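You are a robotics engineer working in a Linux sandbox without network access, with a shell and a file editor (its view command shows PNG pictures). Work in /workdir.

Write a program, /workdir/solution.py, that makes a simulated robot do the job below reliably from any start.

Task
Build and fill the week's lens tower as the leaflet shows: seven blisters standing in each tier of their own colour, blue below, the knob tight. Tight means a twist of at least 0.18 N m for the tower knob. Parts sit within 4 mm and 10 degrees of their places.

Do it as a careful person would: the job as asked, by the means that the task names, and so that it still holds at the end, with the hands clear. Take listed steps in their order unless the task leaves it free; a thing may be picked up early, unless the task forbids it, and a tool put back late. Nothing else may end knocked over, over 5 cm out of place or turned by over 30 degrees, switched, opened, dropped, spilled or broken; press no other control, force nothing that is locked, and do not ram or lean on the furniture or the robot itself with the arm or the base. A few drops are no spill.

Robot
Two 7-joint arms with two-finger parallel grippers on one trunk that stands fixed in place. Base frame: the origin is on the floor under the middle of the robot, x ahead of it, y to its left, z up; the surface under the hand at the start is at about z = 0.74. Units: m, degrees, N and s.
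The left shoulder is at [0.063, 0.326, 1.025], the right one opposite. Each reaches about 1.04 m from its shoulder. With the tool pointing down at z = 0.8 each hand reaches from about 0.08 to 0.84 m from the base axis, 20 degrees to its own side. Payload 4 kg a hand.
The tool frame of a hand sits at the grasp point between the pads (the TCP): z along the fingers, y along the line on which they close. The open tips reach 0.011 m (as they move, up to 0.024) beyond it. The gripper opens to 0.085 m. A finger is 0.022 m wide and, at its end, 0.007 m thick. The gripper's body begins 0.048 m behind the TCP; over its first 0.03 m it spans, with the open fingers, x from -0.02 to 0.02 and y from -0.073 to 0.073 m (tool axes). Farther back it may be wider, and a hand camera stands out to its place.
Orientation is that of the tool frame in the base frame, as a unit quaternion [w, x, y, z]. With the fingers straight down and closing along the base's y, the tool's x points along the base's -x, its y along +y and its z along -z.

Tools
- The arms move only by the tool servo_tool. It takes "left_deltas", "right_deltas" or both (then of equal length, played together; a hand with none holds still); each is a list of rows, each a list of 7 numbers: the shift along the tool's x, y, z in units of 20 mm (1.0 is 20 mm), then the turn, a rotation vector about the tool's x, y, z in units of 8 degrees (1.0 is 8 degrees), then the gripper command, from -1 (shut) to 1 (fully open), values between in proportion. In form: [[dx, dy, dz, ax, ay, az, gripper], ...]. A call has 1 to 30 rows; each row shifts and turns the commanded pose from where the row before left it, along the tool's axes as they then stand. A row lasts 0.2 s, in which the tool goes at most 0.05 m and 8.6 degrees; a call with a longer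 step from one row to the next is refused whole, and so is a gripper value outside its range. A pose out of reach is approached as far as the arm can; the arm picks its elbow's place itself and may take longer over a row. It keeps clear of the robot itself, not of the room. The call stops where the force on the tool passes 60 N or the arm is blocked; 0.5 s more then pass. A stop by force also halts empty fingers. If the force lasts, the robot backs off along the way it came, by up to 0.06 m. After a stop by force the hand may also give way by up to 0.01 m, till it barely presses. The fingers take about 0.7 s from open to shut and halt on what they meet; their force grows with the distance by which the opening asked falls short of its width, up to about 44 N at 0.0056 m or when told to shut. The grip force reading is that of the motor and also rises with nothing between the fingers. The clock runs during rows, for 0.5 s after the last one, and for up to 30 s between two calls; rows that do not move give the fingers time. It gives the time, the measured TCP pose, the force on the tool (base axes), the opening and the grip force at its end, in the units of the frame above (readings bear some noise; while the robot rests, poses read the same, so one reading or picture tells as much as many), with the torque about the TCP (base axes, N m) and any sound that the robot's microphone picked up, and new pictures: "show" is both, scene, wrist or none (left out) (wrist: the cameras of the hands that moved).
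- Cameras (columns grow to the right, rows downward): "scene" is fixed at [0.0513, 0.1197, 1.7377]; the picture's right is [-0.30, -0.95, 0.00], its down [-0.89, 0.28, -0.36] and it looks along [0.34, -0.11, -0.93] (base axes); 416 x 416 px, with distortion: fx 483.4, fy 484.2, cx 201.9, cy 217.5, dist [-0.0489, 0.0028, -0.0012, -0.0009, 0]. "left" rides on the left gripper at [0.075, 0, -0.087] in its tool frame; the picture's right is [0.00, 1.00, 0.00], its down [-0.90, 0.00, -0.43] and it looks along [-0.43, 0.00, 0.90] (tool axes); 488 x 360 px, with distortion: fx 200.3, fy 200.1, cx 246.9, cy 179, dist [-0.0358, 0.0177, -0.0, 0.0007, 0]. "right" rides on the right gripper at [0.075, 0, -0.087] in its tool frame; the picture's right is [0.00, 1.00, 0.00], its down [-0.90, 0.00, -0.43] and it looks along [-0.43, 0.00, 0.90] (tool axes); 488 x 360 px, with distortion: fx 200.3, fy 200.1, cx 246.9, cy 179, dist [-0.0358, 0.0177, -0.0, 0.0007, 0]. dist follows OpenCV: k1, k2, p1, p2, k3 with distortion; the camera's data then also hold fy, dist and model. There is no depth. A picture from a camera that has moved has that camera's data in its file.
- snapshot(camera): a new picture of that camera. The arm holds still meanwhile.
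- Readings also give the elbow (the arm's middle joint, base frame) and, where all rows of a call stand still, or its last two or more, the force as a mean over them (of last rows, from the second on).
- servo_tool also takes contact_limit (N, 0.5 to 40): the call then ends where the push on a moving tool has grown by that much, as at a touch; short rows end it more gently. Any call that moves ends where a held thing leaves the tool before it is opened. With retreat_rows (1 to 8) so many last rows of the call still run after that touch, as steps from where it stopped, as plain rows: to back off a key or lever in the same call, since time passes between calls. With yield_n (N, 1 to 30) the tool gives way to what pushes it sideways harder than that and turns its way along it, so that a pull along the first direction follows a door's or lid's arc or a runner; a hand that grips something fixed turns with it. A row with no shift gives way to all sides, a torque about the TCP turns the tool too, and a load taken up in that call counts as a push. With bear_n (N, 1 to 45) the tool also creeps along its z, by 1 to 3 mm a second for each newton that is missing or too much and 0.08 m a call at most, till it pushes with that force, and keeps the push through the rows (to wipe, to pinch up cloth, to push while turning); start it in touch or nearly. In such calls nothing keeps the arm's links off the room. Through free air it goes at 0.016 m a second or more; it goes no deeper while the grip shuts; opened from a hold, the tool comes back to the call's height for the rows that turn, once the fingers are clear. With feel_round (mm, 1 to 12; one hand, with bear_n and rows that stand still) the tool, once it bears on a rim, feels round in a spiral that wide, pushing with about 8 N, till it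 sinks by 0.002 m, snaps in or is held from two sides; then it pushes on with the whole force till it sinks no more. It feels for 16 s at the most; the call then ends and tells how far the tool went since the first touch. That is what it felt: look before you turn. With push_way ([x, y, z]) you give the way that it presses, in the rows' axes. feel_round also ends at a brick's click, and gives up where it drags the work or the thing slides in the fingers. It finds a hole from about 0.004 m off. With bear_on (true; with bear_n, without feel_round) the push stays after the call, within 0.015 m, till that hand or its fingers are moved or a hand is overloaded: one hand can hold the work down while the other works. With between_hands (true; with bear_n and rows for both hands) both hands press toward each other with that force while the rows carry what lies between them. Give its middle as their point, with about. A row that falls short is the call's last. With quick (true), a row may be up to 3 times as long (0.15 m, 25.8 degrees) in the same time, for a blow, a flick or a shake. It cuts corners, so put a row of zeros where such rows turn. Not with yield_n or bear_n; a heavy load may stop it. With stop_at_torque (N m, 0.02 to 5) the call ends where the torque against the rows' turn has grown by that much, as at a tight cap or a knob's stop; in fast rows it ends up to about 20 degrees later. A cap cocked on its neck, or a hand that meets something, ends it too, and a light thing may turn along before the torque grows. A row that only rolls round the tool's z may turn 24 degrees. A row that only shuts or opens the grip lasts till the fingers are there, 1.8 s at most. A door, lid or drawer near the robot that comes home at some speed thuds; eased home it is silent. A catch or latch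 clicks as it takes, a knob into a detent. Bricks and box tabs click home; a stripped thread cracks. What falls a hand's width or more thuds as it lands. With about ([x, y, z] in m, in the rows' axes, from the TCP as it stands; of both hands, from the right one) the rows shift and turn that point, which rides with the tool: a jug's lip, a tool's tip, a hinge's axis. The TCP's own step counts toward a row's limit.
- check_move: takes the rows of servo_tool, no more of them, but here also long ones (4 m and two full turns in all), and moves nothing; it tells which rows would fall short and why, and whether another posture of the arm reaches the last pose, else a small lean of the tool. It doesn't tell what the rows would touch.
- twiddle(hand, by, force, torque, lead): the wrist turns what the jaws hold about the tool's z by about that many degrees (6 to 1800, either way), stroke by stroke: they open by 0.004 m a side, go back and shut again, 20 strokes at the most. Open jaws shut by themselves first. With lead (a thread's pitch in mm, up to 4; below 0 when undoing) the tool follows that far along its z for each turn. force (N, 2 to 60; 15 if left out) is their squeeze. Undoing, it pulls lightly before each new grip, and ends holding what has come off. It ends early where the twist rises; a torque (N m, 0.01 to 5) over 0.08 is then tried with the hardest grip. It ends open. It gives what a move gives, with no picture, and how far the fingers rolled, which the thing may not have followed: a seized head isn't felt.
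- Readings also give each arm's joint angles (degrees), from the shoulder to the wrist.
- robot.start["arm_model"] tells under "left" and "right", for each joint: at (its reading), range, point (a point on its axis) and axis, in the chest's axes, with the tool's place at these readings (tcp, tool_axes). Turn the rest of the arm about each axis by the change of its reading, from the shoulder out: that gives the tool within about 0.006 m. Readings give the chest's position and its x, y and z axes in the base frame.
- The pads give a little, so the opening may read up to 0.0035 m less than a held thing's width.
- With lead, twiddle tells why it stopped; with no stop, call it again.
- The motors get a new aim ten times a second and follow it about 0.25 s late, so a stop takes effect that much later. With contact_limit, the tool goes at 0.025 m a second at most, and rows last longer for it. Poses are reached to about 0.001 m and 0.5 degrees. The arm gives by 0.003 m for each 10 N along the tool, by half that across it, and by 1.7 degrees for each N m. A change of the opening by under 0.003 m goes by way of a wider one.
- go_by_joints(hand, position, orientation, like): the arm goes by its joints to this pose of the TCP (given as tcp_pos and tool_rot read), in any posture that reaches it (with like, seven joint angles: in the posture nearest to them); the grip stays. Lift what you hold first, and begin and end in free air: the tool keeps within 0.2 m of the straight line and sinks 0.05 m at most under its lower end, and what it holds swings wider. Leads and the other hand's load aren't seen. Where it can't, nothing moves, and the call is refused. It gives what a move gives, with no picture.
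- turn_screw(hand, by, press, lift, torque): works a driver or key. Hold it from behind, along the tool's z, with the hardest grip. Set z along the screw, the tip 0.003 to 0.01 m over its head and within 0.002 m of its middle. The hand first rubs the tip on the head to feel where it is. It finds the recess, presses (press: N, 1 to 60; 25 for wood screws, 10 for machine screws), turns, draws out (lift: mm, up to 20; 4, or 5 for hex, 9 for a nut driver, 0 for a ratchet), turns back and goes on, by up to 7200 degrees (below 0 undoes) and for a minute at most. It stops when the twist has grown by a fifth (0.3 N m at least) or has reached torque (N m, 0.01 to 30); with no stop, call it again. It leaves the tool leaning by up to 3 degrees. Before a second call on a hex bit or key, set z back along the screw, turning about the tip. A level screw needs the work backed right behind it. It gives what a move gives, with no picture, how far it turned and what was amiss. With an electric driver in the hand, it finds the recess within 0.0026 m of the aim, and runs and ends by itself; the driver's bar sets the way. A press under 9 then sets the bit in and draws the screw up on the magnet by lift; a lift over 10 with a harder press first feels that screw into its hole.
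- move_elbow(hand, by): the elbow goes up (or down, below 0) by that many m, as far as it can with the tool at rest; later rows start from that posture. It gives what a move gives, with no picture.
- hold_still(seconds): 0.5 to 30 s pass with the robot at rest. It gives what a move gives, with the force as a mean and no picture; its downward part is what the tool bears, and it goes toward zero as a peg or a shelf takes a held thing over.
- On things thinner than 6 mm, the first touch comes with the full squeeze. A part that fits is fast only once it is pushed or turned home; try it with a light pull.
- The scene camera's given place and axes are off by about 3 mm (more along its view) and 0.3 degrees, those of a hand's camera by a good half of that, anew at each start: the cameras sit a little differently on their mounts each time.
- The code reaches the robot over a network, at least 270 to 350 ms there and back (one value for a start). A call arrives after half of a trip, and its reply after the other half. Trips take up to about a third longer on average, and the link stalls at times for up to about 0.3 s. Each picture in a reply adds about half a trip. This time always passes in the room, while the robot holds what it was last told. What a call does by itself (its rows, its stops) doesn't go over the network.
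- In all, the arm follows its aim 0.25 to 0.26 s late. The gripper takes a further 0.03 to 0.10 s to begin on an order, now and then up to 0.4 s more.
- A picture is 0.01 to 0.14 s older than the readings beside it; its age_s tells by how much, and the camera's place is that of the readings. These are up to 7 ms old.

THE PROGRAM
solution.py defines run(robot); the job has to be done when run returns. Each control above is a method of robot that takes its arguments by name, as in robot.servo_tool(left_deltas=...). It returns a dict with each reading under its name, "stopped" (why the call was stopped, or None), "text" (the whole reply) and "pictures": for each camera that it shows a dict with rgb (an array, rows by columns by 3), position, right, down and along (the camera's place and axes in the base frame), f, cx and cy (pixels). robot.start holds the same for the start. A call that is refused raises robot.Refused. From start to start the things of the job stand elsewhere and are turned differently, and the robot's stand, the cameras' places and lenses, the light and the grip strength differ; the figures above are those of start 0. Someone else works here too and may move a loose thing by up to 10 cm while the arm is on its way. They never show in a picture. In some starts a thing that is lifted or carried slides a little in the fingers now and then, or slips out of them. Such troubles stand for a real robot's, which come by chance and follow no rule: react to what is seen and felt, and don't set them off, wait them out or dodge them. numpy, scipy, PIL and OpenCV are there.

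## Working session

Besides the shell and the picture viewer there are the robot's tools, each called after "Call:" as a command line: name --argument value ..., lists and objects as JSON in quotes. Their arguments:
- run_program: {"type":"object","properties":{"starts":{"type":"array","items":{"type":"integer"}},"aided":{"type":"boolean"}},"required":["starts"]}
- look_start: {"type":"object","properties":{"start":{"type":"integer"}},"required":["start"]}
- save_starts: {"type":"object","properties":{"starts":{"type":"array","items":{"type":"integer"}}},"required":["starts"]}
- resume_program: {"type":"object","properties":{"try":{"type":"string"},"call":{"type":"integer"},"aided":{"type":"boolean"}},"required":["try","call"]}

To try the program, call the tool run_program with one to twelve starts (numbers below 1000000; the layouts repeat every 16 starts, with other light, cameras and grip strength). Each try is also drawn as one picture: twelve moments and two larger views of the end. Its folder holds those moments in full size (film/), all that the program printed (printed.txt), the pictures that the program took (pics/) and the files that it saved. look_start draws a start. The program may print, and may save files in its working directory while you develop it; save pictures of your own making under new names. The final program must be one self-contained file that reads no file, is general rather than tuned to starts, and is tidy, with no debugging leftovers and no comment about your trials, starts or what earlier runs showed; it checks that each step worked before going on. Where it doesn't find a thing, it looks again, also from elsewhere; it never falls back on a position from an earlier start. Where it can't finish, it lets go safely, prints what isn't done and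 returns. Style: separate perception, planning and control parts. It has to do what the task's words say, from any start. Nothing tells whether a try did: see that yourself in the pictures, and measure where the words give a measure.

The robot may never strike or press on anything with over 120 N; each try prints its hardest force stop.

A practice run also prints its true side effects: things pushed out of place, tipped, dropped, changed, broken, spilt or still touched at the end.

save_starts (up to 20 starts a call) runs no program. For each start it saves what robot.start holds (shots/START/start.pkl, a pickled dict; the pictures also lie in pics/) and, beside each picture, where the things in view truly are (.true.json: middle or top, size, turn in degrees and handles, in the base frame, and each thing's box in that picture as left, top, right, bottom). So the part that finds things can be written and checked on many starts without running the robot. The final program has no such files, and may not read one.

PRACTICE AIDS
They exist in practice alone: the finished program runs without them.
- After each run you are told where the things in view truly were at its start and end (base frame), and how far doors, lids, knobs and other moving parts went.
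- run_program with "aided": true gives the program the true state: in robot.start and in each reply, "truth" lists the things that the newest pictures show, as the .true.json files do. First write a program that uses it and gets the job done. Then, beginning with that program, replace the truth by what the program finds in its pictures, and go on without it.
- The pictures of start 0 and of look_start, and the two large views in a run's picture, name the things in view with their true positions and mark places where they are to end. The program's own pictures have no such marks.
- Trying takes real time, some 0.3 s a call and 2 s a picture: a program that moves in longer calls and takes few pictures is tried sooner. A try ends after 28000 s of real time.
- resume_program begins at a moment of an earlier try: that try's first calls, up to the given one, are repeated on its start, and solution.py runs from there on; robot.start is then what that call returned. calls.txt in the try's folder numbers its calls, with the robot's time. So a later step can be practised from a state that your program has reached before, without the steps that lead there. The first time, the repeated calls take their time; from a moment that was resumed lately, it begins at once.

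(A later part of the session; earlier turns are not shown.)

```bash
cd /workdir && cat src/a_geometry.py src/b_views.py
```

```text
"""Builds and fills the week's lens tower with two arms and their hand cameras.

The file has five parts: geometry, perception, planning, control and the job itself.
Lengths are in metres and angles in degrees. A pose is a 4 x 4 matrix in the base frame;
the pose of a part has its origin in the middle of the part's underside, with z up.
"""
from functools import cached_property
from itertools import product

import cv2
import numpy as np
from scipy import ndimage
from scipy.spatial.transform import Rotation

MM = 0.001

# ======================================================================================
# Geometry
# ======================================================================================

UP = np.array([0.0, 0.0, 1.0])


def pose(position=(0, 0, 0), rotation=None):
    matrix = np.eye(4)
    matrix[:3, 3] = position
    if rotation is not None:
        matrix[:3, :3] = rotation
    return matrix


def shift(x=0.0, y=0.0, z=0.0):
    return pose((x, y, z))


def turn(axis, degrees):
    return pose(rotation=Rotation.from_euler(axis, degrees, degrees=True).as_matrix())


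def nudge(step):
    """The pose of a shift (first three numbers) and a rotation vector in radians."""
    return pose(step[:3], cv2.Rodrigues(np.array(step[3:6], float))[0])


def step_of(matrix):
    """The reverse of nudge."""
    return np.r_[matrix[:3, 3], Rotation.from_matrix(matrix[:3, :3]).as_rotvec()]


def inverse(matrix):
    return pose(-matrix[:3, :3].T @ matrix[:3, 3], matrix[:3, :3].T)


def carry(matrix, points):
    return np.asarray(points, float) @ matrix[:3, :3].T + matrix[:3, 3]


def place(matrix):
    return matrix[:3, 3].copy()


def heading(matrix):
    """The turn about the vertical, read from the y axis."""
    return np.degrees(np.arctan2(-matrix[0, 1], matrix[1, 1]))


def tilt(matrix):
    return np.degrees(np.arccos(np.clip(matrix[2, 2], -1, 1)))


def upright(position, yaw=0.0):
    return pose(position) @ turn('z', yaw)


def wrap(degrees, period=360.0):
    return (degrees + period / 2) % period - period / 2


def unit(vectors):
    vectors = np.asarray(vectors, float)
    return vectors / np.maximum(np.linalg.norm(vectors, axis=-1, keepdims=True), 1e-12)


def soft(values, low, high):
    """A ramp from 0 at `low` to 1 at `high`."""
    return np.clip((values - low) / (high - low), 0, 1)


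def apart(a, b):
    """Level distance between two poses."""
    return float(np.hypot(*(a[:2, 3] - b[:2, 3])))


class Box:
    def __init__(self, frame, low, high):
        self.back, self.low, self.high = inverse(frame), np.array(low, float), np.array(high, float)

    def corners(self):
        return carry(inverse(self.back), list(product(*zip(self.low, self.high))))

    def distance(self, points):
        local = carry(self.back, points)
        beyond = np.maximum(self.low - local, local - self.high)
        return np.linalg.norm(np.maximum(beyond, 0), axis=-1) + np.minimum(beyond.max(-1), 0)

    def hides(self, eye, points):
        start = carry(self.back, eye)
        way = carry(self.back, points) - start
        way = np.where(np.abs(way) < 1e-12, 1e-12, way)
        a, b = (self.low - start) / way, (self.high - start) / way
        enter, leave = np.minimum(a, b).max(-1), np.maximum(a, b).min(-1)
        return (enter < leave) & (leave > 0) & (enter < 1)


class Cylinder:
    def __init__(self, frame, radius, low, high):
        self.back, self.radius, self.low, self.high = inverse(frame), radius, low, high

    def distance(self, points):
        local = carry(self.back, points)
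        beyond = np.stack([np.hypot(local[..., 0], local[..., 1]) - self.radius,
                           np.maximum(self.low - local[..., 2], local[..., 2] - self.high)], -1)
        return np.linalg.norm(np.maximum(beyond, 0), axis=-1) + np.minimum(beyond.max(-1), 0)

    def hides(self, eye, points):
        start = carry(self.back, eye)
        way = carry(self.back, points) - start
        way = np.where(np.abs(way) < 1e-12, 1e-12, way)
        square = (way[..., :2] ** 2).sum(-1)
        middle = -(way[..., :2] @ start[:2]) / square
        reach = middle ** 2 - (start[:2] @ start[:2] - self.radius ** 2) / square
        half = np.sqrt(np.maximum(reach, 0))
        a, b = (self.low - start[2]) / way[..., 2], (self.high - start[2]) / way[..., 2]
        enter = np.maximum(middle - half, np.minimum(a, b))
        leave = np.minimum(middle + half, np.maximum(a, b))
        return (reach > 0) & (enter < leave) & (leave > 0) & (enter < 1)


def finger_reach(opening):
    """How far the finger tips stand beyond the TCP: they swing on links 57 mm long."""
    swing = (opening / 2 - 5 * MM) / (57 * MM)
    return 24.5 * MM - 57 * MM * (1 - np.sqrt(1 - swing ** 2))


# ======================================================================================
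# Perception: pictures, and the fitting of outlines to them
# ======================================================================================

WOOD_COLOUR = np.array([1.0, 0.80, 0.53])
FAINT_EDGE = 0.025
CAMERA_SEAT = shift(0.075, 0, -0.087) @ turn('y', -25.5) @ turn('z', 90)


class Mount:
    """How a hand's camera truly sits, relative to where the robot says that it does."""
    DOUBT = np.r_[[1.5 * MM] * 3, np.radians([0.15] * 3)]

    def __init__(self):
        self.error = np.zeros(6)


def balanced(rgb):
    """The picture, scaled so that the table and the mat have their usual colour."""
    colours = np.maximum(rgb[rgb.shape[0] // 3::3, ::3].reshape(-1, 3).astype(np.float32), 1)
    warm = colours[(colours[:, 0] > 1.25 * colours[:, 2]) & (colours[:, 1] > colours[:, 2]) & (colours[:, 0] > 50)]
    wood = warm if len(warm) > 0.05 * len(colours) else colours
    typical = np.median(wood / wood[:, :1], 0) * np.median(wood[:, 0])
    return (rgb * (WOOD_COLOUR / typical)).astype(np.float32)


class View:
    """One picture of a hand's camera, with the hand's pose at that moment."""

    def __init__(self, picture, opening, mount):
        self.rgb = balanced(picture['rgb'])
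        self.stated = pose(picture['position'],
                           np.array([picture['right'], picture['down'], picture['along']]).T)
        self.focal = np.array([picture['f'], picture.get('fy', picture['f'])])
        self.centre = np.array([picture['cx'], picture['cy']])
        self.lens = np.array(picture.get('dist', [0] * 5), float)
        self.tool, self.opening, self.mount = self.stated @ inverse(CAMERA_SEAT), opening, mount

    @property
    def camera(self):
        return self.stated @ nudge(self.mount.error)

    @property
    def eye(self):
        return place(self.camera)

    def project(self, points, camera=None):
        local = carry(inverse(self.camera if camera is None else camera), points)
        depth = np.maximum(local[..., 2], 1e-3)
        x, y = np.clip(local[..., 0] / depth, -2, 2), np.clip(local[..., 1] / depth, -2, 2)
        k1, k2, p1, p2, k3 = self.lens
        r2 = x * x + y * y
        gain = 1 + r2 * (k1 + r2 * (k2 + r2 * k3))
        bent = np.stack([x * gain + 2 * p1 * x * y + p2 * (r2 + 2 * x * x),
                         y * gain + p1 * (r2 + 2 * y * y) + 2 * p2 * x * y], -1)
        return bent * self.focal + self.centre

    def at(self, pixels, image=None):
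        """Colours at pixel places, given as an array of rows by columns by 2."""
        return cv2.remap(self.rgb if image is None else image, pixels.astype(np.float32), None,
                         cv2.INTER_CUBIC if image is None else cv2.INTER_LINEAR,
                         borderMode=cv2.BORDER_REPLICATE)

    @cached_property
    def slopes(self):
        smooth = cv2.GaussianBlur(self.rgb, (0, 0), 0.8)
        return [cv2.Sobel(smooth, cv2.CV_32F, *order) / 8 for order in ((1, 0), (0, 1))]

    @cached_property
    def colours(self):
        """How much each pixel looks like each of the colours on the table, from 0 to 1."""
        red, green, blue = cv2.split(np.log(cv2.GaussianBlur(self.rgb, (0, 0), 0.6) + 0.04))
        cool, violet, level = blue - red, (red + blue) / 2 - green, np.exp((green + blue) / 2)
        plain = soft(cool, -0.42, -0.25) * soft(cool, 0.5, 0.3) * soft(violet, 0.2, 0.1)
        return {'blue': soft(cool, 0.15, 0.45) * soft(violet, 0.15, 0.05),
                'purple': soft(violet, 0.12, 0.32) * soft(cool, -0.55, -0.35),
                'white': plain * soft(level, 0.55, 0.75),
                'dark': plain * soft(level, 0.70, 0.50),
                'wood': soft(cool, -0.28, -0.45) * soft(violet, 0.15, 0.05),
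                'light': blue}

    @cached_property
    def open_sight(self):
        """1 in the pixels that show the room, 0 at the rim and where the gripper stands."""
        sight = np.zeros(self.rgb.shape[:2], np.float32)
        sight[3:-3, 3:-3] = 1
        for box in self.own_hand:
            hull = cv2.convexHull(np.round(self.project(box.corners())).astype(np.int32))
            cv2.fillConvexPoly(sight, hull, 0)
        return sight

    @cached_property
    def own_hand(self):
        """The parts of the gripper that stand in the picture."""
        inner, tip = self.opening / 2 - 0.7 * MM, finger_reach(self.opening)
        solids = [Box(self.tool, (-0.022, -0.045, -0.12), (0.022, 0.045, -0.045))]
        for side in (self.tool, self.tool @ turn('z', 180)):
            solids += [Box(side, (-0.0125, inner, tip - 0.04), (0.0125, inner + 0.010, tip + MM)),
                       Box(side, (-0.0125, inner, tip - 0.04), (0.0125, inner + 0.017, tip - 0.016)),
                       Box(side, (-0.021, min(inner, 0.02), -0.07), (0.021, inner + 0.035, tip - 0.036))]
        return solids

    def sees(self, points, solids=(), margin=3):
        pixels, eye = self.project(points), self.eye
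        size = np.array(self.rgb.shape[1::-1])
        seen = ((pixels > margin) & (pixels < size - 1 - margin)).all(-1)
        for solid in [*self.own_hand, *solids]:
            seen &= ~solid.hides(eye, points)
        return seen


class Outline:
    """Samples of a part's edges, in the part's frame.

    Each has a point, the edge's direction, a direction across it that leaves the face,
    and weights for red, green and blue whose sum is greater on the face than beyond it.
    """

    def __init__(self, points, along, outward, tint):
        self.points = np.asarray(points, float).reshape(-1, 3)
        self.along, self.outward, self.tint = (
            np.broadcast_to(np.asarray(a, float), self.points.shape) for a in (along, outward, tint))

    def fields(self):
        return self.points, self.along, self.outward, self.tint

    def __add__(self, other):
        return Outline(*(np.vstack(pair) for pair in zip(self.fields(), other.fields())))

    def __getitem__(self, chosen):
        return Outline(*(field[chosen] for field in self.fields()))

    def moved(self, frame):
        axes = frame[:3, :3].T
        return Outline(carry(frame, self.points), self.along @ axes, self.outward @ axes, self.tint)


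def line(start, end, outward, tint, count):
    share = ((np.arange(count) + 0.5) / count)[:, None]
    start, end = np.array(start, float), np.array(end, float)
    return Outline(start + share * (end - start), unit(end - start), outward, tint)


def circle(radius, height, tint, count, hole=False):
    angle = (np.arange(count) + 0.5) * 2 * np.pi / count
    radial = np.c_[np.cos(angle), np.sin(angle), np.zeros(count)]
    return Outline(radial * radius + UP * height, np.cross(UP, radial), -radial if hole else radial, tint)


def joined(outlines):
    return sum(outlines[1:], outlines[0])


def in_sight(shape, frame, view, solids):
    outline = shape.outline(carry(inverse(frame), view.eye))
    return outline[view.sees(carry(frame, outline.points), [*solids, *shape.masks(frame)])]


def in_picture(view, outline, frame):
    """The samples' pixels, with the directions along the edges and out across them."""
    placed = outline.moved(frame)
    pixels, ahead, outside = view.project(
        placed.points + 0.2 * MM * np.array([0 * placed.along, placed.along, placed.outward]))
    along = unit(ahead - pixels)
    normal = along[:, ::-1] * (1, -1)
    return pixels, along, normal * np.where((normal * (outside - pixels)).sum(1) < 0, -1, 1)[:, None]


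def search_shape(shape, guesses, views, span, cell=1.5 * MM, solids=()):
    """Shifts each guess level by up to `span`; gives (score, pose) for each, best first."""
    steps = np.arange(-int(span / cell), int(span / cell) + 1) * cell
    offsets = np.array([(x, y, 0) for x in steps for y in steps if np.hypot(x, y) <= span + cell / 2])
    results = []
    for guess in guesses:
        total, count = np.zeros(len(offsets)), 0
        for view in views:
            outline = in_sight(shape, guess, view, solids)
            if len(outline.points) < 4:
                continue
            _, _, normal = in_picture(view, outline, guess)
            pixels = view.project(carry(guess, outline.points)[:, None] + offsets)
            response = -sum(np.einsum('nsc,nc->ns', view.at(pixels, slope), outline.tint * normal[:, [axis]])
                            for axis, slope in enumerate(view.slopes))
            total += (response / (np.abs(response) + FAINT_EDGE)).sum(0)
            count += len(normal)
        results.append((total.max() / (count + 10), pose(offsets[total.argmax()]) @ guess))
    return sorted(results, key=lambda result: -result[0])


def match_edges(view, outline, frame, reach):
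    """Looks across each sample, `reach` pixels either way, for the step in the picture.

    Returns the pixels found, the normals and the steps' strengths (0 where there is none).
    """
    pixels, along, normal = in_picture(view, outline, frame)
    offsets = np.arange(-2 * np.ceil(reach) - 5, 2 * np.ceil(reach) + 6) / 2
    strip = pixels[:, None] + offsets[None, :, None] * normal[:, None]
    colours = sum(view.at(strip + side * along[:, None]) for side in (-0.7, 0, 0.7)) / 3
    profile = np.einsum('nsc,nc->ns', colours, outline.tint)
    slope = -2 * ndimage.gaussian_filter1d(profile, 1.2, axis=1, order=1, mode='nearest')
    peak = np.zeros_like(slope)
    inner = slope[:, 1:-1]
    peak[:, 1:-1] = np.where((inner >= slope[:, :-2]) & (inner > slope[:, 2:]), inner, 0)
    liking = np.exp(-0.5 * (offsets / reach) ** 2) * (np.abs(offsets) <= reach + 0.5)
    best = np.clip(np.argmax(peak * liking, 1), 1, len(offsets) - 2)
    rows = np.arange(len(best))
    before, top, after = (slope[rows, best + i] for i in (-1, 0, 1))
    fine = np.clip((before - after) / np.minimum(2 * (before - 2 * top + after), -1e-6), -0.5, 0.5)
    strength = np.maximum(peak[rows, best], 0) * (liking[best] > 0)
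    return pixels + (offsets[best] + fine / 2)[:, None] * normal, normal, strength


class Fit:
    """A part's pose, with the share of its edges in sight that lie where the pose puts them."""

    def __init__(self, frame, shares, counts, spread):
        self.pose, self.shares, self.spread = frame, shares, spread
        self.count = int(sum(counts))
        self.share = float(np.dot(shares, counts) / max(self.count, 1))


def fit_shape(shape, guess, views, doubt, solids=(), reaches=(5, 3, 2, 1.5, 1.5), mount=None):
    """Moves a part from `guess` until its outline lies on the edges in the views.

    `doubt` says how far each of its six freedoms may be off (m, then degrees). With `mount`,
    the seat of the camera is fitted as well.
    """
    scale = np.r_[doubt[:3], np.radians(doubt[3:])]
    if mount is not None:
        scale = np.r_[scale, Mount.DOUBT]
    state = np.zeros(len(scale))
    if mount is not None:
        state[6:] = mount.error / Mount.DOUBT

    def misses(values, matches):
        values = values * scale
        frame = guess @ nudge(values[:6])
        parts = []
        for view, points, found, normal, _ in matches:
            camera = view.camera if mount is None else view.stated @ nudge(values[6:])
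            parts.append(((view.project(carry(frame, points), camera) - found) * normal).sum(1))
        return np.concatenate(parts)

    for reach in reaches:
        frame, matches = guess @ nudge((state * scale)[:6]), []
        for view in views:
            outline = in_sight(shape, frame, view, solids)
            if len(outline.points) >= 4:
                found, normal, strength = match_edges(view, outline, frame, reach)
                clear = np.clip(strength / FAINT_EDGE - 0.35, 0, 1)
                matches.append((view, outline.points, found, normal, clear))
        if not matches:
            return Fit(guess, [0.0], [0], scale[:6])
        clear = np.concatenate([match[4] for match in matches])
        for _ in range(3):
            miss = misses(state, matches)
            slopes = np.stack([(misses(state + 1e-3 * axis, matches) - miss) / 1e-3
                               for axis in np.eye(len(state))], 1)
            weight = clear / (1 + (miss / (0.3 * reach)) ** 2) ** 2 / 0.5 ** 2
            stiffness = slopes.T @ (slopes * weight[:, None]) + np.eye(len(state))
            state = state - np.linalg.solve(stiffness, slopes.T @ (weight * miss) + state)
        if mount is not None:
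            mount.error = (state * scale)[6:]
    good = (np.abs(misses(state, matches)) < 0.8) & (clear > 0.3)
    counts = [len(match[1]) for match in matches]
    shares = [part.mean() for part in np.split(good, np.cumsum(counts)[:-1])]
    spread = (np.sqrt(np.diag(np.linalg.inv(stiffness))) * scale)[:6]
    return Fit(guess @ nudge((state * scale)[:6]), shares, counts, spread)
```

```bash
cd /workdir && cat src/c_shapes.py src/d_search.py
```

```text
# ======================================================================================
# Perception: the shapes of the parts
# ======================================================================================

TABLE_TOP, MAT_TOP = 0.740, 0.748
DAYS = 7
DAY_ANGLE = 360.0 / DAYS

NOT_WOOD = np.array([-0.8, -0.1, 0.9])
LIGHT = np.array([0.2, 0.35, 0.45])
WHITE = np.array([-0.3, 0.1, 1.0])
PALE = np.array([-0.7, 0.0, 1.2])
DARK = np.array([-0.9, -0.2, 0.5])


def drum(eye, radius, low, high, tint, count, foot=True):
    """The silhouette of an upright cylinder, seen from above."""
    top = circle(radius, high, tint, count)
    near = ((eye - top.points) * top.outward).sum(1) > 0
    outline = top[~near]
    if foot:
        outline += circle(radius, low, tint, count)[near]
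    span = np.hypot(*eye[:2])
    sides = int((high - low) * span / np.linalg.norm(eye) / (3 * MM))
    if span > 1.5 * radius and sides:
        for sense in (1, -1):
            angle = np.arctan2(eye[1], eye[0]) + sense * np.arccos(radius / span)
            out = np.array([np.cos(angle), np.sin(angle), 0])
            outline += line(out * radius + UP * low, out * radius + UP * high, out, tint, sides)
    return outline


def near_rim(eye, radius, height, tint, count):
    """The edge between a cylinder's top and the part of its wall that is in sight."""
    top = circle(radius, height, tint, count)
    return top[(unit(eye - top.points) * top.outward).sum(1) > 0.25]


def box_silhouette(eye, low, high, tint, spacing):
    ends, lines = np.array([low, high]), []
    for a in range(3):
        b, c = (a + 1) % 3, (a + 2) % 3
        for i, j in ((0, 0), (0, 1), (1, 0), (1, 1)):
            out = np.zeros(3)
            out[b], out[c] = 2 * i - 1, 2 * j - 1
            corners = ends.copy()
            corners[:, b], corners[:, c] = ends[i, b], ends[j, c]
            facing = (eye - corners[0]) * out
            if (facing[b] > 0) != (facing[c] > 0):
                way = corners[1] - corners[0]
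                seen = np.linalg.norm(np.cross(way, unit(eye - corners.mean(0))))
                lines.append(line(*corners, out, tint, max(1, round(seen / spacing))))
    return joined(lines)


class Foot:
    radius, height = 74.2 * MM, 16 * MM
    post_radius, post_top, stud_radius, stud_top = 10 * MM, 146 * MM, 5 * MM, 162 * MM

    def outline(self, eye):
        return (drum(eye, self.radius, 0, self.height, DARK, 110, foot=False)
                + near_rim(eye, self.radius, self.height, LIGHT, 110))

    def masks(self, frame):
        return [Cylinder(frame, self.post_radius + 3 * MM, self.height, self.stud_top + 3 * MM)]

    def solids(self, frame):
        return [Cylinder(frame, self.radius, 0, self.height),
                Cylinder(frame, self.post_radius, 0, self.post_top),
                Cylinder(frame, self.stud_radius, 0, self.stud_top)]


class Tier:
    """Its x axis runs through the middle of a slot, and through a flat of the bore."""
    radius, deck, height, hub_radius, bore = 59 * MM, 20 * MM, 34.2 * MM, 17 * MM, 9.45 * MM
    slot_from, slot_to, slot_half, slot_floor = 25.5 * MM, 54.8 * MM, 4.7 * MM, 4 * MM

    def __init__(self):
        a, b, w, z, gap = self.slot_from, self.slot_to, self.slot_half, self.deck, 2 * MM
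        day = (line((a + gap, w, z), (b - gap, w, z), (0, -1, 0), LIGHT, 10)
               + line((a + gap, -w, z), (b - gap, -w, z), (0, 1, 0), LIGHT, 10)
               + line((a, gap - w, z), (a, w - gap, z), (1, 0, 0), LIGHT, 3)
               + line((b, gap - w, z), (b, w - gap, z), (-1, 0, 0), LIGHT, 3)
               + line((self.bore, -3 * MM, self.height), (self.bore, 3 * MM, self.height),
                      (-1, 0, 0), LIGHT, 3))
        self.slots = joined([day.moved(turn('z', DAY_ANGLE * k)) for k in range(DAYS)])

    def outline(self, eye):
        return (self.slots + drum(eye, self.radius, 0, self.deck, NOT_WOOD, 84, foot=False)
                + near_rim(eye, self.radius, self.deck, LIGHT, 84))

    def masks(self, frame):
        return [Cylinder(frame, self.hub_radius + 1.5 * MM, 0, self.height - 0.7 * MM)]

    def solids(self, frame):
        return [Cylinder(frame, self.radius, 0, self.deck), Cylinder(frame, self.hub_radius, 0, self.height)]

    def seat(self, day):
        """The pose of the blister of that day, in the tier's frame."""
        return turn('z', DAY_ANGLE * day) @ shift((self.slot_from + self.slot_to) / 2, 0, self.slot_floor)


class Spacer:
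    radius, height, bore = 15.3 * MM, 26 * MM, 10.4 * MM
    hub_radius = radius

    def outline(self, eye):
        return (drum(eye, self.radius, 0, self.height, PALE, 40)
                + circle(self.bore, self.height, LIGHT, 28, hole=True))

    def masks(self, frame):
        return []

    def solids(self, frame):
        return [Cylinder(frame, self.radius, 0, self.height)]


class Lid:
    radius, deck, height, hub_radius, bore = 58.5 * MM, 4 * MM, 16 * MM, 15 * MM, 10.3 * MM

    def outline(self, eye):
        return (circle(self.radius, self.deck, WHITE, 90)
                + circle(self.bore, self.height, LIGHT, 28, hole=True))

    def masks(self, frame):
        return [Cylinder(frame, self.hub_radius + 1.5 * MM, 0, self.height - 0.7 * MM)]

    def solids(self, frame):
        return [Cylinder(frame, self.radius, 0, self.deck), Cylinder(frame, self.hub_radius, 0, self.height)]


class Knob:
    radius, height = 15.8 * MM, 18 * MM
    hub_radius = radius

    def outline(self, eye):
        return (drum(eye, self.radius, 0, self.height, DARK, 40)
                + near_rim(eye, self.radius, self.height, LIGHT, 40))

    def masks(self, frame):
        return []

    def solids(self, frame):
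        return [Cylinder(frame, self.radius, 0, self.height)]


class Blister:
    """A plate with the label toward -y and, on its other side, a dome between two low rails."""
    half_width, half_depth, height = 13.8 * MM, 4 * MM, 46 * MM
    plate, rail, rail_height = 2.4 * MM, 2 * MM, 28 * MM

    def __init__(self, sunk=0.0):
        self.sunk = sunk

    def blocks(self):
        w, d, z = self.half_width, self.half_depth, self.sunk
        return [((-w, -d, z), (w, self.plate - d, self.height)),
                ((-w, -d, z), (self.rail - w, d, self.rail_height)),
                ((w - self.rail, -d, z), (w, d, self.rail_height))]

    def outline(self, eye):
        blocks = self.blocks()
        edges = joined([box_silhouette(eye, low, high, NOT_WOOD, 1.3 * MM) for low, high in blocks])
        across = unit(np.cross(edges.along, edges.points - eye))
        across *= np.sign((across * edges.outward).sum(1))[:, None]
        beside = eye + 2 * (edges.points + 0.8 * MM * across - eye)
        dome = ((-9 * MM, -self.half_depth, 4 * MM), (9 * MM, self.half_depth, 22 * MM))
        covered = np.any([Box(pose(), *block).hides(eye, beside) for block in [*blocks, dome]], 0)
        if self.sunk:
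            covered |= edges.points[:, 2] < self.sunk + 0.5 * MM
        return Outline(edges.points, edges.along, across, edges.tint)[~covered]

    def masks(self, frame):
        return []

    def solids(self, frame):
        return [Box(frame, *block) for block in self.blocks()]


class BlisterFace:
    """What a hand's camera sees of the blister that it holds: the shaded side of the near rail."""

    def outline(self, eye):
        x, y, top, gap = Blister.half_width, Blister.half_depth, Blister.rail_height, 1.2 * MM
        return (line((x, -y, gap), (x, -y, top), (0, -1, 0), -LIGHT, 12)
                + line((x, y, gap), (x, y, top - gap), (0, 1, 0), -LIGHT, 12)
                + line((x, gap - y, 0), (x, y - gap, 0), -UP, -LIGHT, 8))

    def masks(self, frame):
        return []


class Rack:
    """The length of rack that belongs to one blister, in that blister's frame."""

    def solids(self, frame):
        return [Box(frame, (-0.023, -0.028, -4 * MM), (0.023, 0.028, 15 * MM))]


class Leaflet:
    """Its origin is the middle of its lower edge; it leans back along x."""
    half_width, length, lean = 0.212, 0.30, 30.0

    def outline(self, eye):
        w, tint = self.half_width, PALE
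        edges = line((0, -w, 0), (0, w, 0), -UP, tint, 40)
        for y in (-w, w):
            edges += line((0, y, 0), (0, y, 0.6 * self.length), (0, y / w, 0), tint, 20)
        return edges.moved(turn('y', self.lean))

    def masks(self, frame):
        return []

    def solids(self, frame):
        return [Box(frame @ turn('y', self.lean), (0, -self.half_width, 0), (0.15, self.half_width, self.length))]


FOOT, TIER, SPACER, LID, KNOB, LEAFLET = Foot(), Tier(), Spacer(), Lid(), Knob(), Leaflet()
BLISTER, SUNK_BLISTER, BLISTER_FACE, RACK = Blister(), Blister(sunk=16 * MM), BlisterFace(), Rack()


# ======================================================================================
# Perception: finding the parts on the table
# ======================================================================================

CELL = 2.5 * MM
GRID = np.stack(np.meshgrid(np.arange(0.12, 0.88, CELL), np.arange(-0.62, 0.62, CELL), indexing='ij'), -1)


class Overhead:
    """A view's colours laid out on a level plane, as a map seen from above."""

    def __init__(self, view, height):
        spots = np.dstack([GRID, np.full(GRID.shape[:2], height)])[::4, ::4]
        rows, columns = np.indices(GRID.shape[:2], np.float32) / 4
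        self.view = view
        self.pixels = cv2.remap(view.project(spots).astype(np.float32), columns, rows, cv2.INTER_LINEAR,
                                borderMode=cv2.BORDER_REPLICATE)
        self.seen = view.at(self.pixels, view.open_sight)

    def ring(self, colour, inner, outer):
        """The mean of a colour in a ring round each cell, and the share of that ring in sight."""
        cells = np.arange(-int(outer / CELL), int(outer / CELL) + 1) * CELL
        span = np.hypot(*np.meshgrid(cells, cells))
        ring = ((span >= inner) & (span <= outer)).astype(np.float32)
        shade = self.view.at(self.pixels, self.view.colours[colour]) * self.seen
        total, share = (cv2.filter2D(image, -1, ring / ring.sum(), borderType=cv2.BORDER_CONSTANT)
                        for image in (shade, self.seen))
        return total / np.maximum(share, 0.05), share


def disc_likeness(plan, colour, radius):
    inside, inside_seen = plan.ring(colour, 0, radius)
    beyond, beyond_seen = plan.ring(colour, radius + 6 * MM, radius + 16 * MM)
    wood, _ = plan.ring('wood', radius + 6 * MM, radius + 16 * MM)
    return (np.maximum(inside - 0.8 * beyond, 0) * soft(wood, 0.1, 0.5),
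            soft(np.minimum(inside_seen, beyond_seen), 0.4, 1.0))


def spacer_likeness(plan):
    rim, _ = plan.ring('light', 10 * MM, 15 * MM)
    bore, _ = plan.ring('light', 0, 8 * MM)
    beyond, seen = plan.ring('light', 20 * MM, 28 * MM)
    wood, _ = plan.ring('wood', 20 * MM, 28 * MM)
    return (np.sqrt(soft(rim - beyond, 0, 0.6) * soft(rim - bore, -0.05, 0.6)) * soft(wood, 0.2, 0.6),
            soft(seen, 0.6, 1.0))


def blister_likeness(plan, colour):
    inside, seen = plan.ring(colour, 0, 10 * MM)
    wood, _ = plan.ring('wood', 22 * MM, 32 * MM)
    return np.sqrt(np.maximum(inside, 0)) * soft(wood, 0.2, 0.5), soft(seen, 0.7, 1.0)


def likely_places(views, height, likeness, spacing, most, keep_out=(), least=0.15):
    """The level places that look most like a thing, taken over all the views that show them."""
    maps = [likeness(Overhead(view, height)) for view in views]
    score = sum(value * weight for value, weight in maps) / np.maximum(sum(weight for _, weight in maps), 0.5)
    for frame, radius in keep_out:
        score[np.hypot(GRID[..., 0] - frame[0, 3], GRID[..., 1] - frame[1, 3]) < radius] = 0
    places = []
    while len(places) < most and score.max() >= least:
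        best = GRID[np.unravel_index(np.argmax(score), score.shape)]
        places.append(best)
        score[np.hypot(GRID[..., 0] - best[0], GRID[..., 1] - best[1]) < spacing] = 0
    return places


def foot_heading(views, frame):
    """The foot's turn, from the seven day labels; each faces a flat of the post."""
    angles = np.radians(np.arange(0, 360, 1.0))
    spots = np.array([np.c_[r * np.cos(angles), r * np.sin(angles), np.full(len(angles), FOOT.height)]
                      for r in np.arange(62, 69) * MM])
    spots, wave = carry(frame, spots), 0
    for view in views:
        seen = view.sees(spots, FOOT.masks(frame)).all(0)
        if seen.sum() > 100:
            light = np.log(view.at(view.project(spots)) @ LIGHT + 0.05).mean(0)[seen]
            wave += ((light - light.mean()) * np.exp(1j * DAYS * angles[seen])).sum()
    return np.degrees(np.angle(wave)) / DAYS


def nearest_views(views, position, most):
    """The views that show a place from closest by."""
    point = np.array([[position[0], position[1], MAT_TOP + 0.015]])
    showing = [view for view in views if view.sees(point, margin=25)[0]]
    return sorted(showing, key=lambda view: np.linalg.norm(view.eye - point))[:most]


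def resting_guesses(shape, position):
    """The ways in which a part may rest at a place; a small one may lean on the mat's edge."""
    on_mat, on_table = (shift(position[0], position[1], z) for z in (MAT_TOP, TABLE_TOP))
    if shape is TIER:
        return [base @ turn('z', yaw) for base in (on_mat, on_table) for yaw in np.arange(8) * DAY_ANGLE / 8]
    if shape not in (SPACER, KNOB):
        return [on_mat, on_table]
    middle = shift(z=shape.height / 2)
    leaning = [on_mat @ shift(z=-2 * MM) @ middle @ turn('z', way) @ turn('y', 22) @ turn('z', -way)
               @ inverse(middle) for way in range(0, 360, 45)]
    return [on_mat, on_table, *leaning]


def fit_resting(shape, guess, views, solids=()):
    """Fits a part in all its freedoms, then lays it flat where it is nearly so."""
    small = shape.radius < 0.03
    lean, spin = (8 if small else 3), (5 if shape is TIER else 1e-3)
    fit = fit_shape(shape, guess, views, (4 * MM, 4 * MM, 3 * MM, lean, lean, spin), solids, (4, 3, 2, 1.5))
    if tilt(fit.pose) > (8 if small else 2.5):
        return fit
    x, y, z = place(fit.pose)
    flat = upright((x, y, MAT_TOP if z > (MAT_TOP + TABLE_TOP) / 2 else TABLE_TOP), heading(fit.pose))
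    return fit_level(shape, flat, views, solids, (2, 1.5))


def fit_level(shape, guess, views, solids=(), reaches=(4, 2, 1.5)):
    """Fits only where a part stands on its support, and how it is turned."""
    spin = 1e-3 if shape in (FOOT, SPACER, LID, KNOB) else 5
    return fit_shape(shape, guess, views, (4 * MM, 4 * MM, 1e-5, 1e-3, 1e-3, spin), solids, reaches)


def recognise_at(shape, position, views, solids=(), span=9 * MM):
    """Gives (score, fit) for a round part near a place, or None."""
    views = nearest_views(views, position, 4)
    views = [view for view in views if view.mount is views[0].mount][:3]
    if not views:
        return None
    score, guess = search_shape(shape, resting_guesses(shape, position), views, span, solids=solids)[0]
    if score < 0.3:
        return None
    fit = fit_resting(shape, guess, views, solids)
    note('recognise', type(shape).__name__, len(views), 'score %.2f share %.2f' % (score, fit.share), brief(fit.pose))  #D
    return (score * fit.share, fit) if fit.share > 0.5 else None


def find_round(shape, colour, views, others=(), count=1):
    """The poses of the `count` best round parts of that shape and colour that the views show."""
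    small = shape.radius < 0.03
    likeness = spacer_likeness if shape is SPACER else lambda plan: disc_likeness(plan, colour, shape.radius)
    height = MAT_TOP + {SPACER: 0.020, KNOB: 0.008, LID: 0.004}.get(shape, 0.016)
    keep_out = [(other.pose, other.shape.radius) for other in others if hasattr(other.shape, 'radius')]
    solids = [solid for other in others for solid in other.solids()]
    places = likely_places(views, height, likeness, 1.8 * shape.radius, count + (4 if small else 1), keep_out)
    found = [result for result in (recognise_at(shape, at, views, solids) for at in places) if result]
    return [fit.pose for _, fit in sorted(found, key=lambda result: -result[0])[:count]]


def find_leaflet(views, foot):
    guesses = [upright((foot[0, 3] + 0.18, foot[1, 3], TABLE_TOP + 4 * MM), yaw) for yaw in np.arange(-24, 25, 2)]
    guess = search_shape(LEAFLET, guesses, views, 0.12, 5 * MM)[0][1]
    fit = fit_level(LEAFLET, guess, views)
    return fit.pose if fit.share > 0.5 else None


RACK_FLOOR, RACK_PITCH = MAT_TOP + 4 * MM, 52 * MM


def find_blisters(colour, views, others):
    """The poses of the blisters of that colour that stand in their racks."""
    keep_out = [(other.pose, other.shape.radius + 0.012) for other in others if hasattr(other.shape, 'radius')]
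    keep_out += [(other.pose @ shift(0.08, y), 0.1) for other in others if other.shape is LEAFLET
                 for y in (-0.15, -0.05, 0.05, 0.15)]
    solids = [solid for other in others for solid in other.solids()]
    places = likely_places(views, RACK_FLOOR + 0.032, lambda plan: blister_likeness(plan, colour),
                           30 * MM, 12, keep_out)
    found = []
    while places and len(found) < DAYS:
        at = places.pop(0)
        near = nearest_views(views, at, 3)
        if not near or any(np.hypot(*(other[:2, 3] - at)) < 0.025 for other in found):
            continue
        for yaws in ((0, 180), np.arange(15, 360, 15)):
            guesses = [upright((*at, RACK_FLOOR), yaw) for yaw in yaws]
            score, guess = search_shape(SUNK_BLISTER, guesses, near, 12 * MM, solids=solids)[0]
            if score < 0.25:
                break
            fit = fit_level(SUNK_BLISTER, guess, near, solids)
            note('blister?', colour, 'score %.2f share %.2f' % (score, fit.share), brief(fit.pose))  #D
            if score > 0.5 and fit.share > 0.5:
                found.append(fit.pose)
                places = [carry(fit.pose, (0, y, 0))[:2] for y in (-RACK_PITCH, RACK_PITCH)] + places
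                break
    return found


class Part:
    """A thing on the table, and where it was seen last."""

    def __init__(self, name, shape, colour, frame):
        self.name, self.shape, self.colour, self.pose = name, shape, colour, frame

    def solids(self):
        return self.shape.solids(self.pose)
```

```bash
cd /workdir && cat src/e_planning.py src/f_control.py
```

```text
# ======================================================================================
# Planning
# ======================================================================================

DOWN = pose(rotation=np.diag([-1.0, 1.0, -1.0]))
PAD_HALF = 11 * MM
UPPER_ARM, FOREARM, WRIST = 0.421, 0.314, 0.310
ROW_TURN = 8.0


def attitude(yaw, lean=0.0):
    """The tool pointing down, its camera behind that heading, and leaning toward its camera."""
    return turn('z', yaw) @ turn('y', -lean) @ DOWN


def look_pose(target, distance, yaw, lean=0.0, slant=10.0):
    """The tool's pose that has `target` in the camera's view, `slant` degrees off the fingers' way."""
    axes = attitude(yaw, lean)
    sight = np.array([-np.sin(np.radians(slant)), 0, np.cos(np.radians(slant))])
    return pose(np.asarray(target) - carry(axes, sight * distance + place(CAMERA_SEAT))) @ axes


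def pinch(width, floor, lean):
    """The tool's pose, in a part's frame, that holds it with the pads' lowest edge at `floor`."""
    tip, axes = finger_reach(width), attitude(0, lean)
    touch = carry(axes, (6 * MM * np.sin(np.radians(lean)), 0, tip - 5 * MM))
    lowest = min(carry(axes, (x, 0, tip))[2] for x in (-PAD_HALF, PAD_HALF))
    return shift(-touch[0], 0, floor - lowest) @ axes


def hand_points(opening):
    """Points on the skin of the gripper, its camera and the wrist, in the tool's frame."""
    tip, inner = finger_reach(opening), opening / 2
    xs = (-PAD_HALF, 0, PAD_HALF)
    half = [*product(xs, (inner, inner + 8 * MM), (tip, tip - 0.012)),
            *product(xs, (inner, inner + 0.015), (tip - 0.02, tip - 0.037)),
            *product((-0.02, 0, 0.02), (inner + 0.005, inner + 0.026), (tip - 0.045,)),
            *product((-0.02, 0, 0.02), np.linspace(0, max(0.05, inner + 0.031), 6), (-0.048, -0.063, -0.078))]
    around = np.radians(np.arange(0, 360, 22.5))
    body = [(radius * np.cos(a), radius * np.sin(a), z) for a in around
            for radius, z in ((0.046, -0.083), (0.046, -0.095), (0.046, -0.11), (0.046, -0.13), (0.048, -0.17), (0.048, -0.22))]
    camera = place(CAMERA_SEAT) + np.array(list(product((-0.02, 0, 0.02), (-0.022, 0, 0.022), (-0.03, 0.005))))
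    return np.vstack([half, np.array(half) * (1, -1, 1), body, camera])


def skin_points(shape):
    """Points round the underside of a part, in its own frame."""
    if isinstance(shape, Blister):
        return Box(pose(), (-0.014, -0.004, 0), (0.014, 0.004, shape.height)).corners()
    return np.vstack([circle(shape.radius * share, 0, LIGHT, 20).points for share in (0.3, 0.65, 1)])


def clearance(tools, points, solids):
    """The least gap between the points, carried through those poses, and the solids."""
    cloud = np.vstack([carry(tool, points) for tool in tools])
    return min([solid.distance(cloud).min() for solid in solids], default=1.0)


def shoulder(side):
    return np.array([0.063, side * 0.328, 1.025])


def wound_yaw(tool, side, present=None):
    """The tool's heading, counted on so that the last joint stays within its range."""
    way = place(tool) - shoulder(side)
    seam = np.degrees(np.arctan2(way[1], way[0]))
    wound = (side * (heading(tool) - seam)) % 360
    if present is not None:
        for other in (wound - 360, wound + 360):
            if -12 < other < 372 and abs(seam + side * other - present) < 180:
                wound = other
    return seam + side * wound


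def strain(tool, side):
    """0 for a pose that the arm takes with ease; it grows toward the limits of the joints."""
    wrist = carry(tool, (0, 0, -WRIST))
    span = np.linalg.norm(wrist - shoulder(side))
    way = (wrist - shoulder(side)) / span
    along = np.clip((UPPER_ARM ** 2 - FOREARM ** 2 + span ** 2) / (2 * span), 0, UPPER_ARM)
    elbow = shoulder(side) + along * way + np.sqrt(UPPER_ARM ** 2 - along ** 2) * unit(UP - way[2] * way)
    forearm = unit(wrist - elbow)
    bend = np.degrees(np.arccos(np.clip(forearm @ tool[:3, 2], -1, 1)))
    offset = place(tool) - shoulder(side)
    seam = abs(wrap(heading(tool) - np.degrees(np.arctan2(offset[1], offset[0]))))
    return float(3 * soft(span, 0.29, 0.24) + 3 * soft(span, 0.67, 0.73) + 2 * soft(bend, 40, 15)
                 + 3 * soft(bend, 98, 117) + soft(seam, 35, 0))


def between(start, start_yaw, end, end_yaw, step, swing=ROW_TURN):
    """Poses a row apart on the straight way from one pose to another."""
    first, last = (turn('z', -yaw)[:3, :3] @ tool[:3, :3] for tool, yaw in ((start, start_yaw), (end, end_yaw)))
    rest = Rotation.from_matrix(first.T @ last).as_rotvec()
    way = place(end) - place(start)
    count = max(1, int(np.ceil(max(np.linalg.norm(way) / step,
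                                   (abs(end_yaw - start_yaw) + np.degrees(np.linalg.norm(rest))) / swing))))
    return [upright(place(start) + way * share, start_yaw + (end_yaw - start_yaw) * share)
            @ pose(rotation=first) @ nudge(np.r_[0, 0, 0, rest * share])
            for share in np.arange(1, count + 1) / count]


def at_height(tool, height):
    return shift(z=height - tool[2, 3]) @ tool


def plan_route(start, start_yaw, end, end_yaw, points, solids, step):
    """Up, across at the lowest height that is clear of the solids, and down; None if none is."""
    lowest = max(start[2, 3], end[2, 3])
    for height in lowest + np.arange(0, 0.3, 0.025):
        rise, fall = at_height(start, height), at_height(end, height)
        across = between(rise, start_yaw, fall, end_yaw, step)
        if clearance(between(rise, start_yaw, fall, end_yaw, 0.015), points, solids) > 0.018:
            up = between(start, start_yaw, rise, start_yaw, step) if height > start[2, 3] + 2 * MM else []
            down = between(fall, end_yaw, end, end_yaw, step) if height > end[2, 3] + 2 * MM else []
            return up + ([rise] if up else []) + across + ([fall] if down else []) + down
    return None


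# ======================================================================================
# Control
# ======================================================================================

WIDE_OPEN = 0.085
HOME_JOINTS = {'left': [-20, 20, -45, 95, 15, 75, 150], 'right': [-35, 20, -65, 95, 20, 78, 147]}


class Trouble(Exception):
    """A step did not work; the message says what was seen or felt."""


class Arm:
    """One arm with its gripper and its camera."""

    def __init__(self, robot, name):
        self.robot, self.name, self.side = robot, name, 1 if name == 'left' else -1
        self.mount, self.asked_opening, self.yaw = Mount(), WIDE_OPEN, 0.0
        self.load, self.hold, self.offset = None, None, np.zeros(3)
        self.read(robot.start)

    def read(self, reply):
        w, x, y, z = reply[self.name + '_tool_rot']
        self.tool = pose(reply[self.name + '_tcp_pos'] + self.offset, Rotation.from_quat([x, y, z, w]).as_matrix())
        self.yaw += wrap(heading(self.tool) - self.yaw)
        self.opening = reply[self.name + '_opening']
        self.force = np.array(reply[self.name + '_ft_force'])
        self.joints = np.array(reply[self.name + '_joint angles'])
        return reply

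    def look(self):
        """Takes a picture. The camera's place tells the hand's better than the readings do."""
        view = View(self.robot.snapshot(camera=self.name)['pictures'][self.name], self.opening, self.mount)
        self.offset += (place(view.tool) - place(self.tool)) / 2
        self.tool = view.tool
        return view

    def points(self):
        """Points on the hand and on what it holds, in the tool's frame."""
        points = hand_points(self.opening if self.load else self.asked_opening)
        return np.vstack([points, carry(self.hold, skin_points(self.load.shape))]) if self.load else points

    def rows(self, tools):
        grip = float(np.clip(2 * self.asked_opening / WIDE_OPEN - 1, -1, 1))
        steps = [step_of(inverse(a) @ b) for a, b in zip([self.tool, *tools], tools)]
        return [[*map(float, step[:3] / 0.02), *map(float, np.degrees(step[3:]) / 8), grip] for step in steps]

    def follow(self, tools, **options):
        """Runs through poses that are a row apart. Gives the reason of a stop, or None."""
        rows = self.rows(tools)
        for first in range(0, len(rows), 30):
            yaw = self.yaw + sum(wrap(heading(b) - heading(a))
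                                 for a, b in zip([self.tool, *tools[first:]], tools[first:first + 30]))
            reply = self.robot.servo_tool(**{self.name + '_deltas': rows[first:first + 30]}, **options)
            self.yaw = (self.yaw + yaw) / 2 if reply['stopped'] else yaw
            self.read(reply)
            if reply['stopped']:
                return reply['stopped']
        return None

    def move(self, target, step=0.03, **options):
        """A straight move with little turning."""
        yaw = self.yaw + wrap(heading(target) - self.yaw)
        return self.follow(between(self.tool, self.yaw, target, yaw, step), **options)

    def rise(self, height, step=0.03):
        if height > self.tool[2, 3]:
            self.move(at_height(self.tool, height), step)

    def settle(self, target, within, tries=4):
        """Corrects the pose until it is level within `within` of the target."""
        for _ in range(tries):
            if apart(self.tool, target) < within and abs(self.tool[2, 3] - target[2, 3]) < within + MM:
                break
            if np.linalg.norm(self.force) > 5:
                break
            self.move(target)

    def route(self, target, solids):
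        yaw = wound_yaw(target, self.side, self.yaw)
        return plan_route(self.tool, self.yaw, target, yaw, self.points(), solids, 0.03 if self.load else 0.045)

    def can_follow(self, tools):
        picks = np.unique(np.linspace(0, len(tools) - 1, min(len(tools), 30)).round().astype(int))
        try:
            reply = self.robot.check_move(**{self.name + '_deltas': self.rows([tools[i] for i in picks])})
        except self.robot.Refused:
            return False
        return 'every row is in reach' in reply['text']

    def drive(self, route):
        stopped = self.follow(route)
        miss = step_of(inverse(route[-1]) @ self.tool)
        if stopped or np.linalg.norm(miss[:3]) > 0.012 or np.linalg.norm(miss[3:]) > np.radians(4):
            raise Trouble(f'the {self.name} arm did not arrive ({stopped or "out of reach"})')

    def set_opening(self, opening):
        self.asked_opening = opening
        self.follow([self.tool])

    def go_home(self):
        """Goes to the arm's own side, elbow up, with the last joint unwound."""
        self.read(self.robot.go_by_joints(hand=self.name, position=[0.42, self.side * 0.27, 1.07],
                                          orientation=[0, 0, 1, 0], like=HOME_JOINTS[self.name]))
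        self.yaw = heading(self.tool)

    def rest_pose(self):
        return shift(0.36, self.side * 0.46, 1.06) @ attitude(self.side * 75)
```

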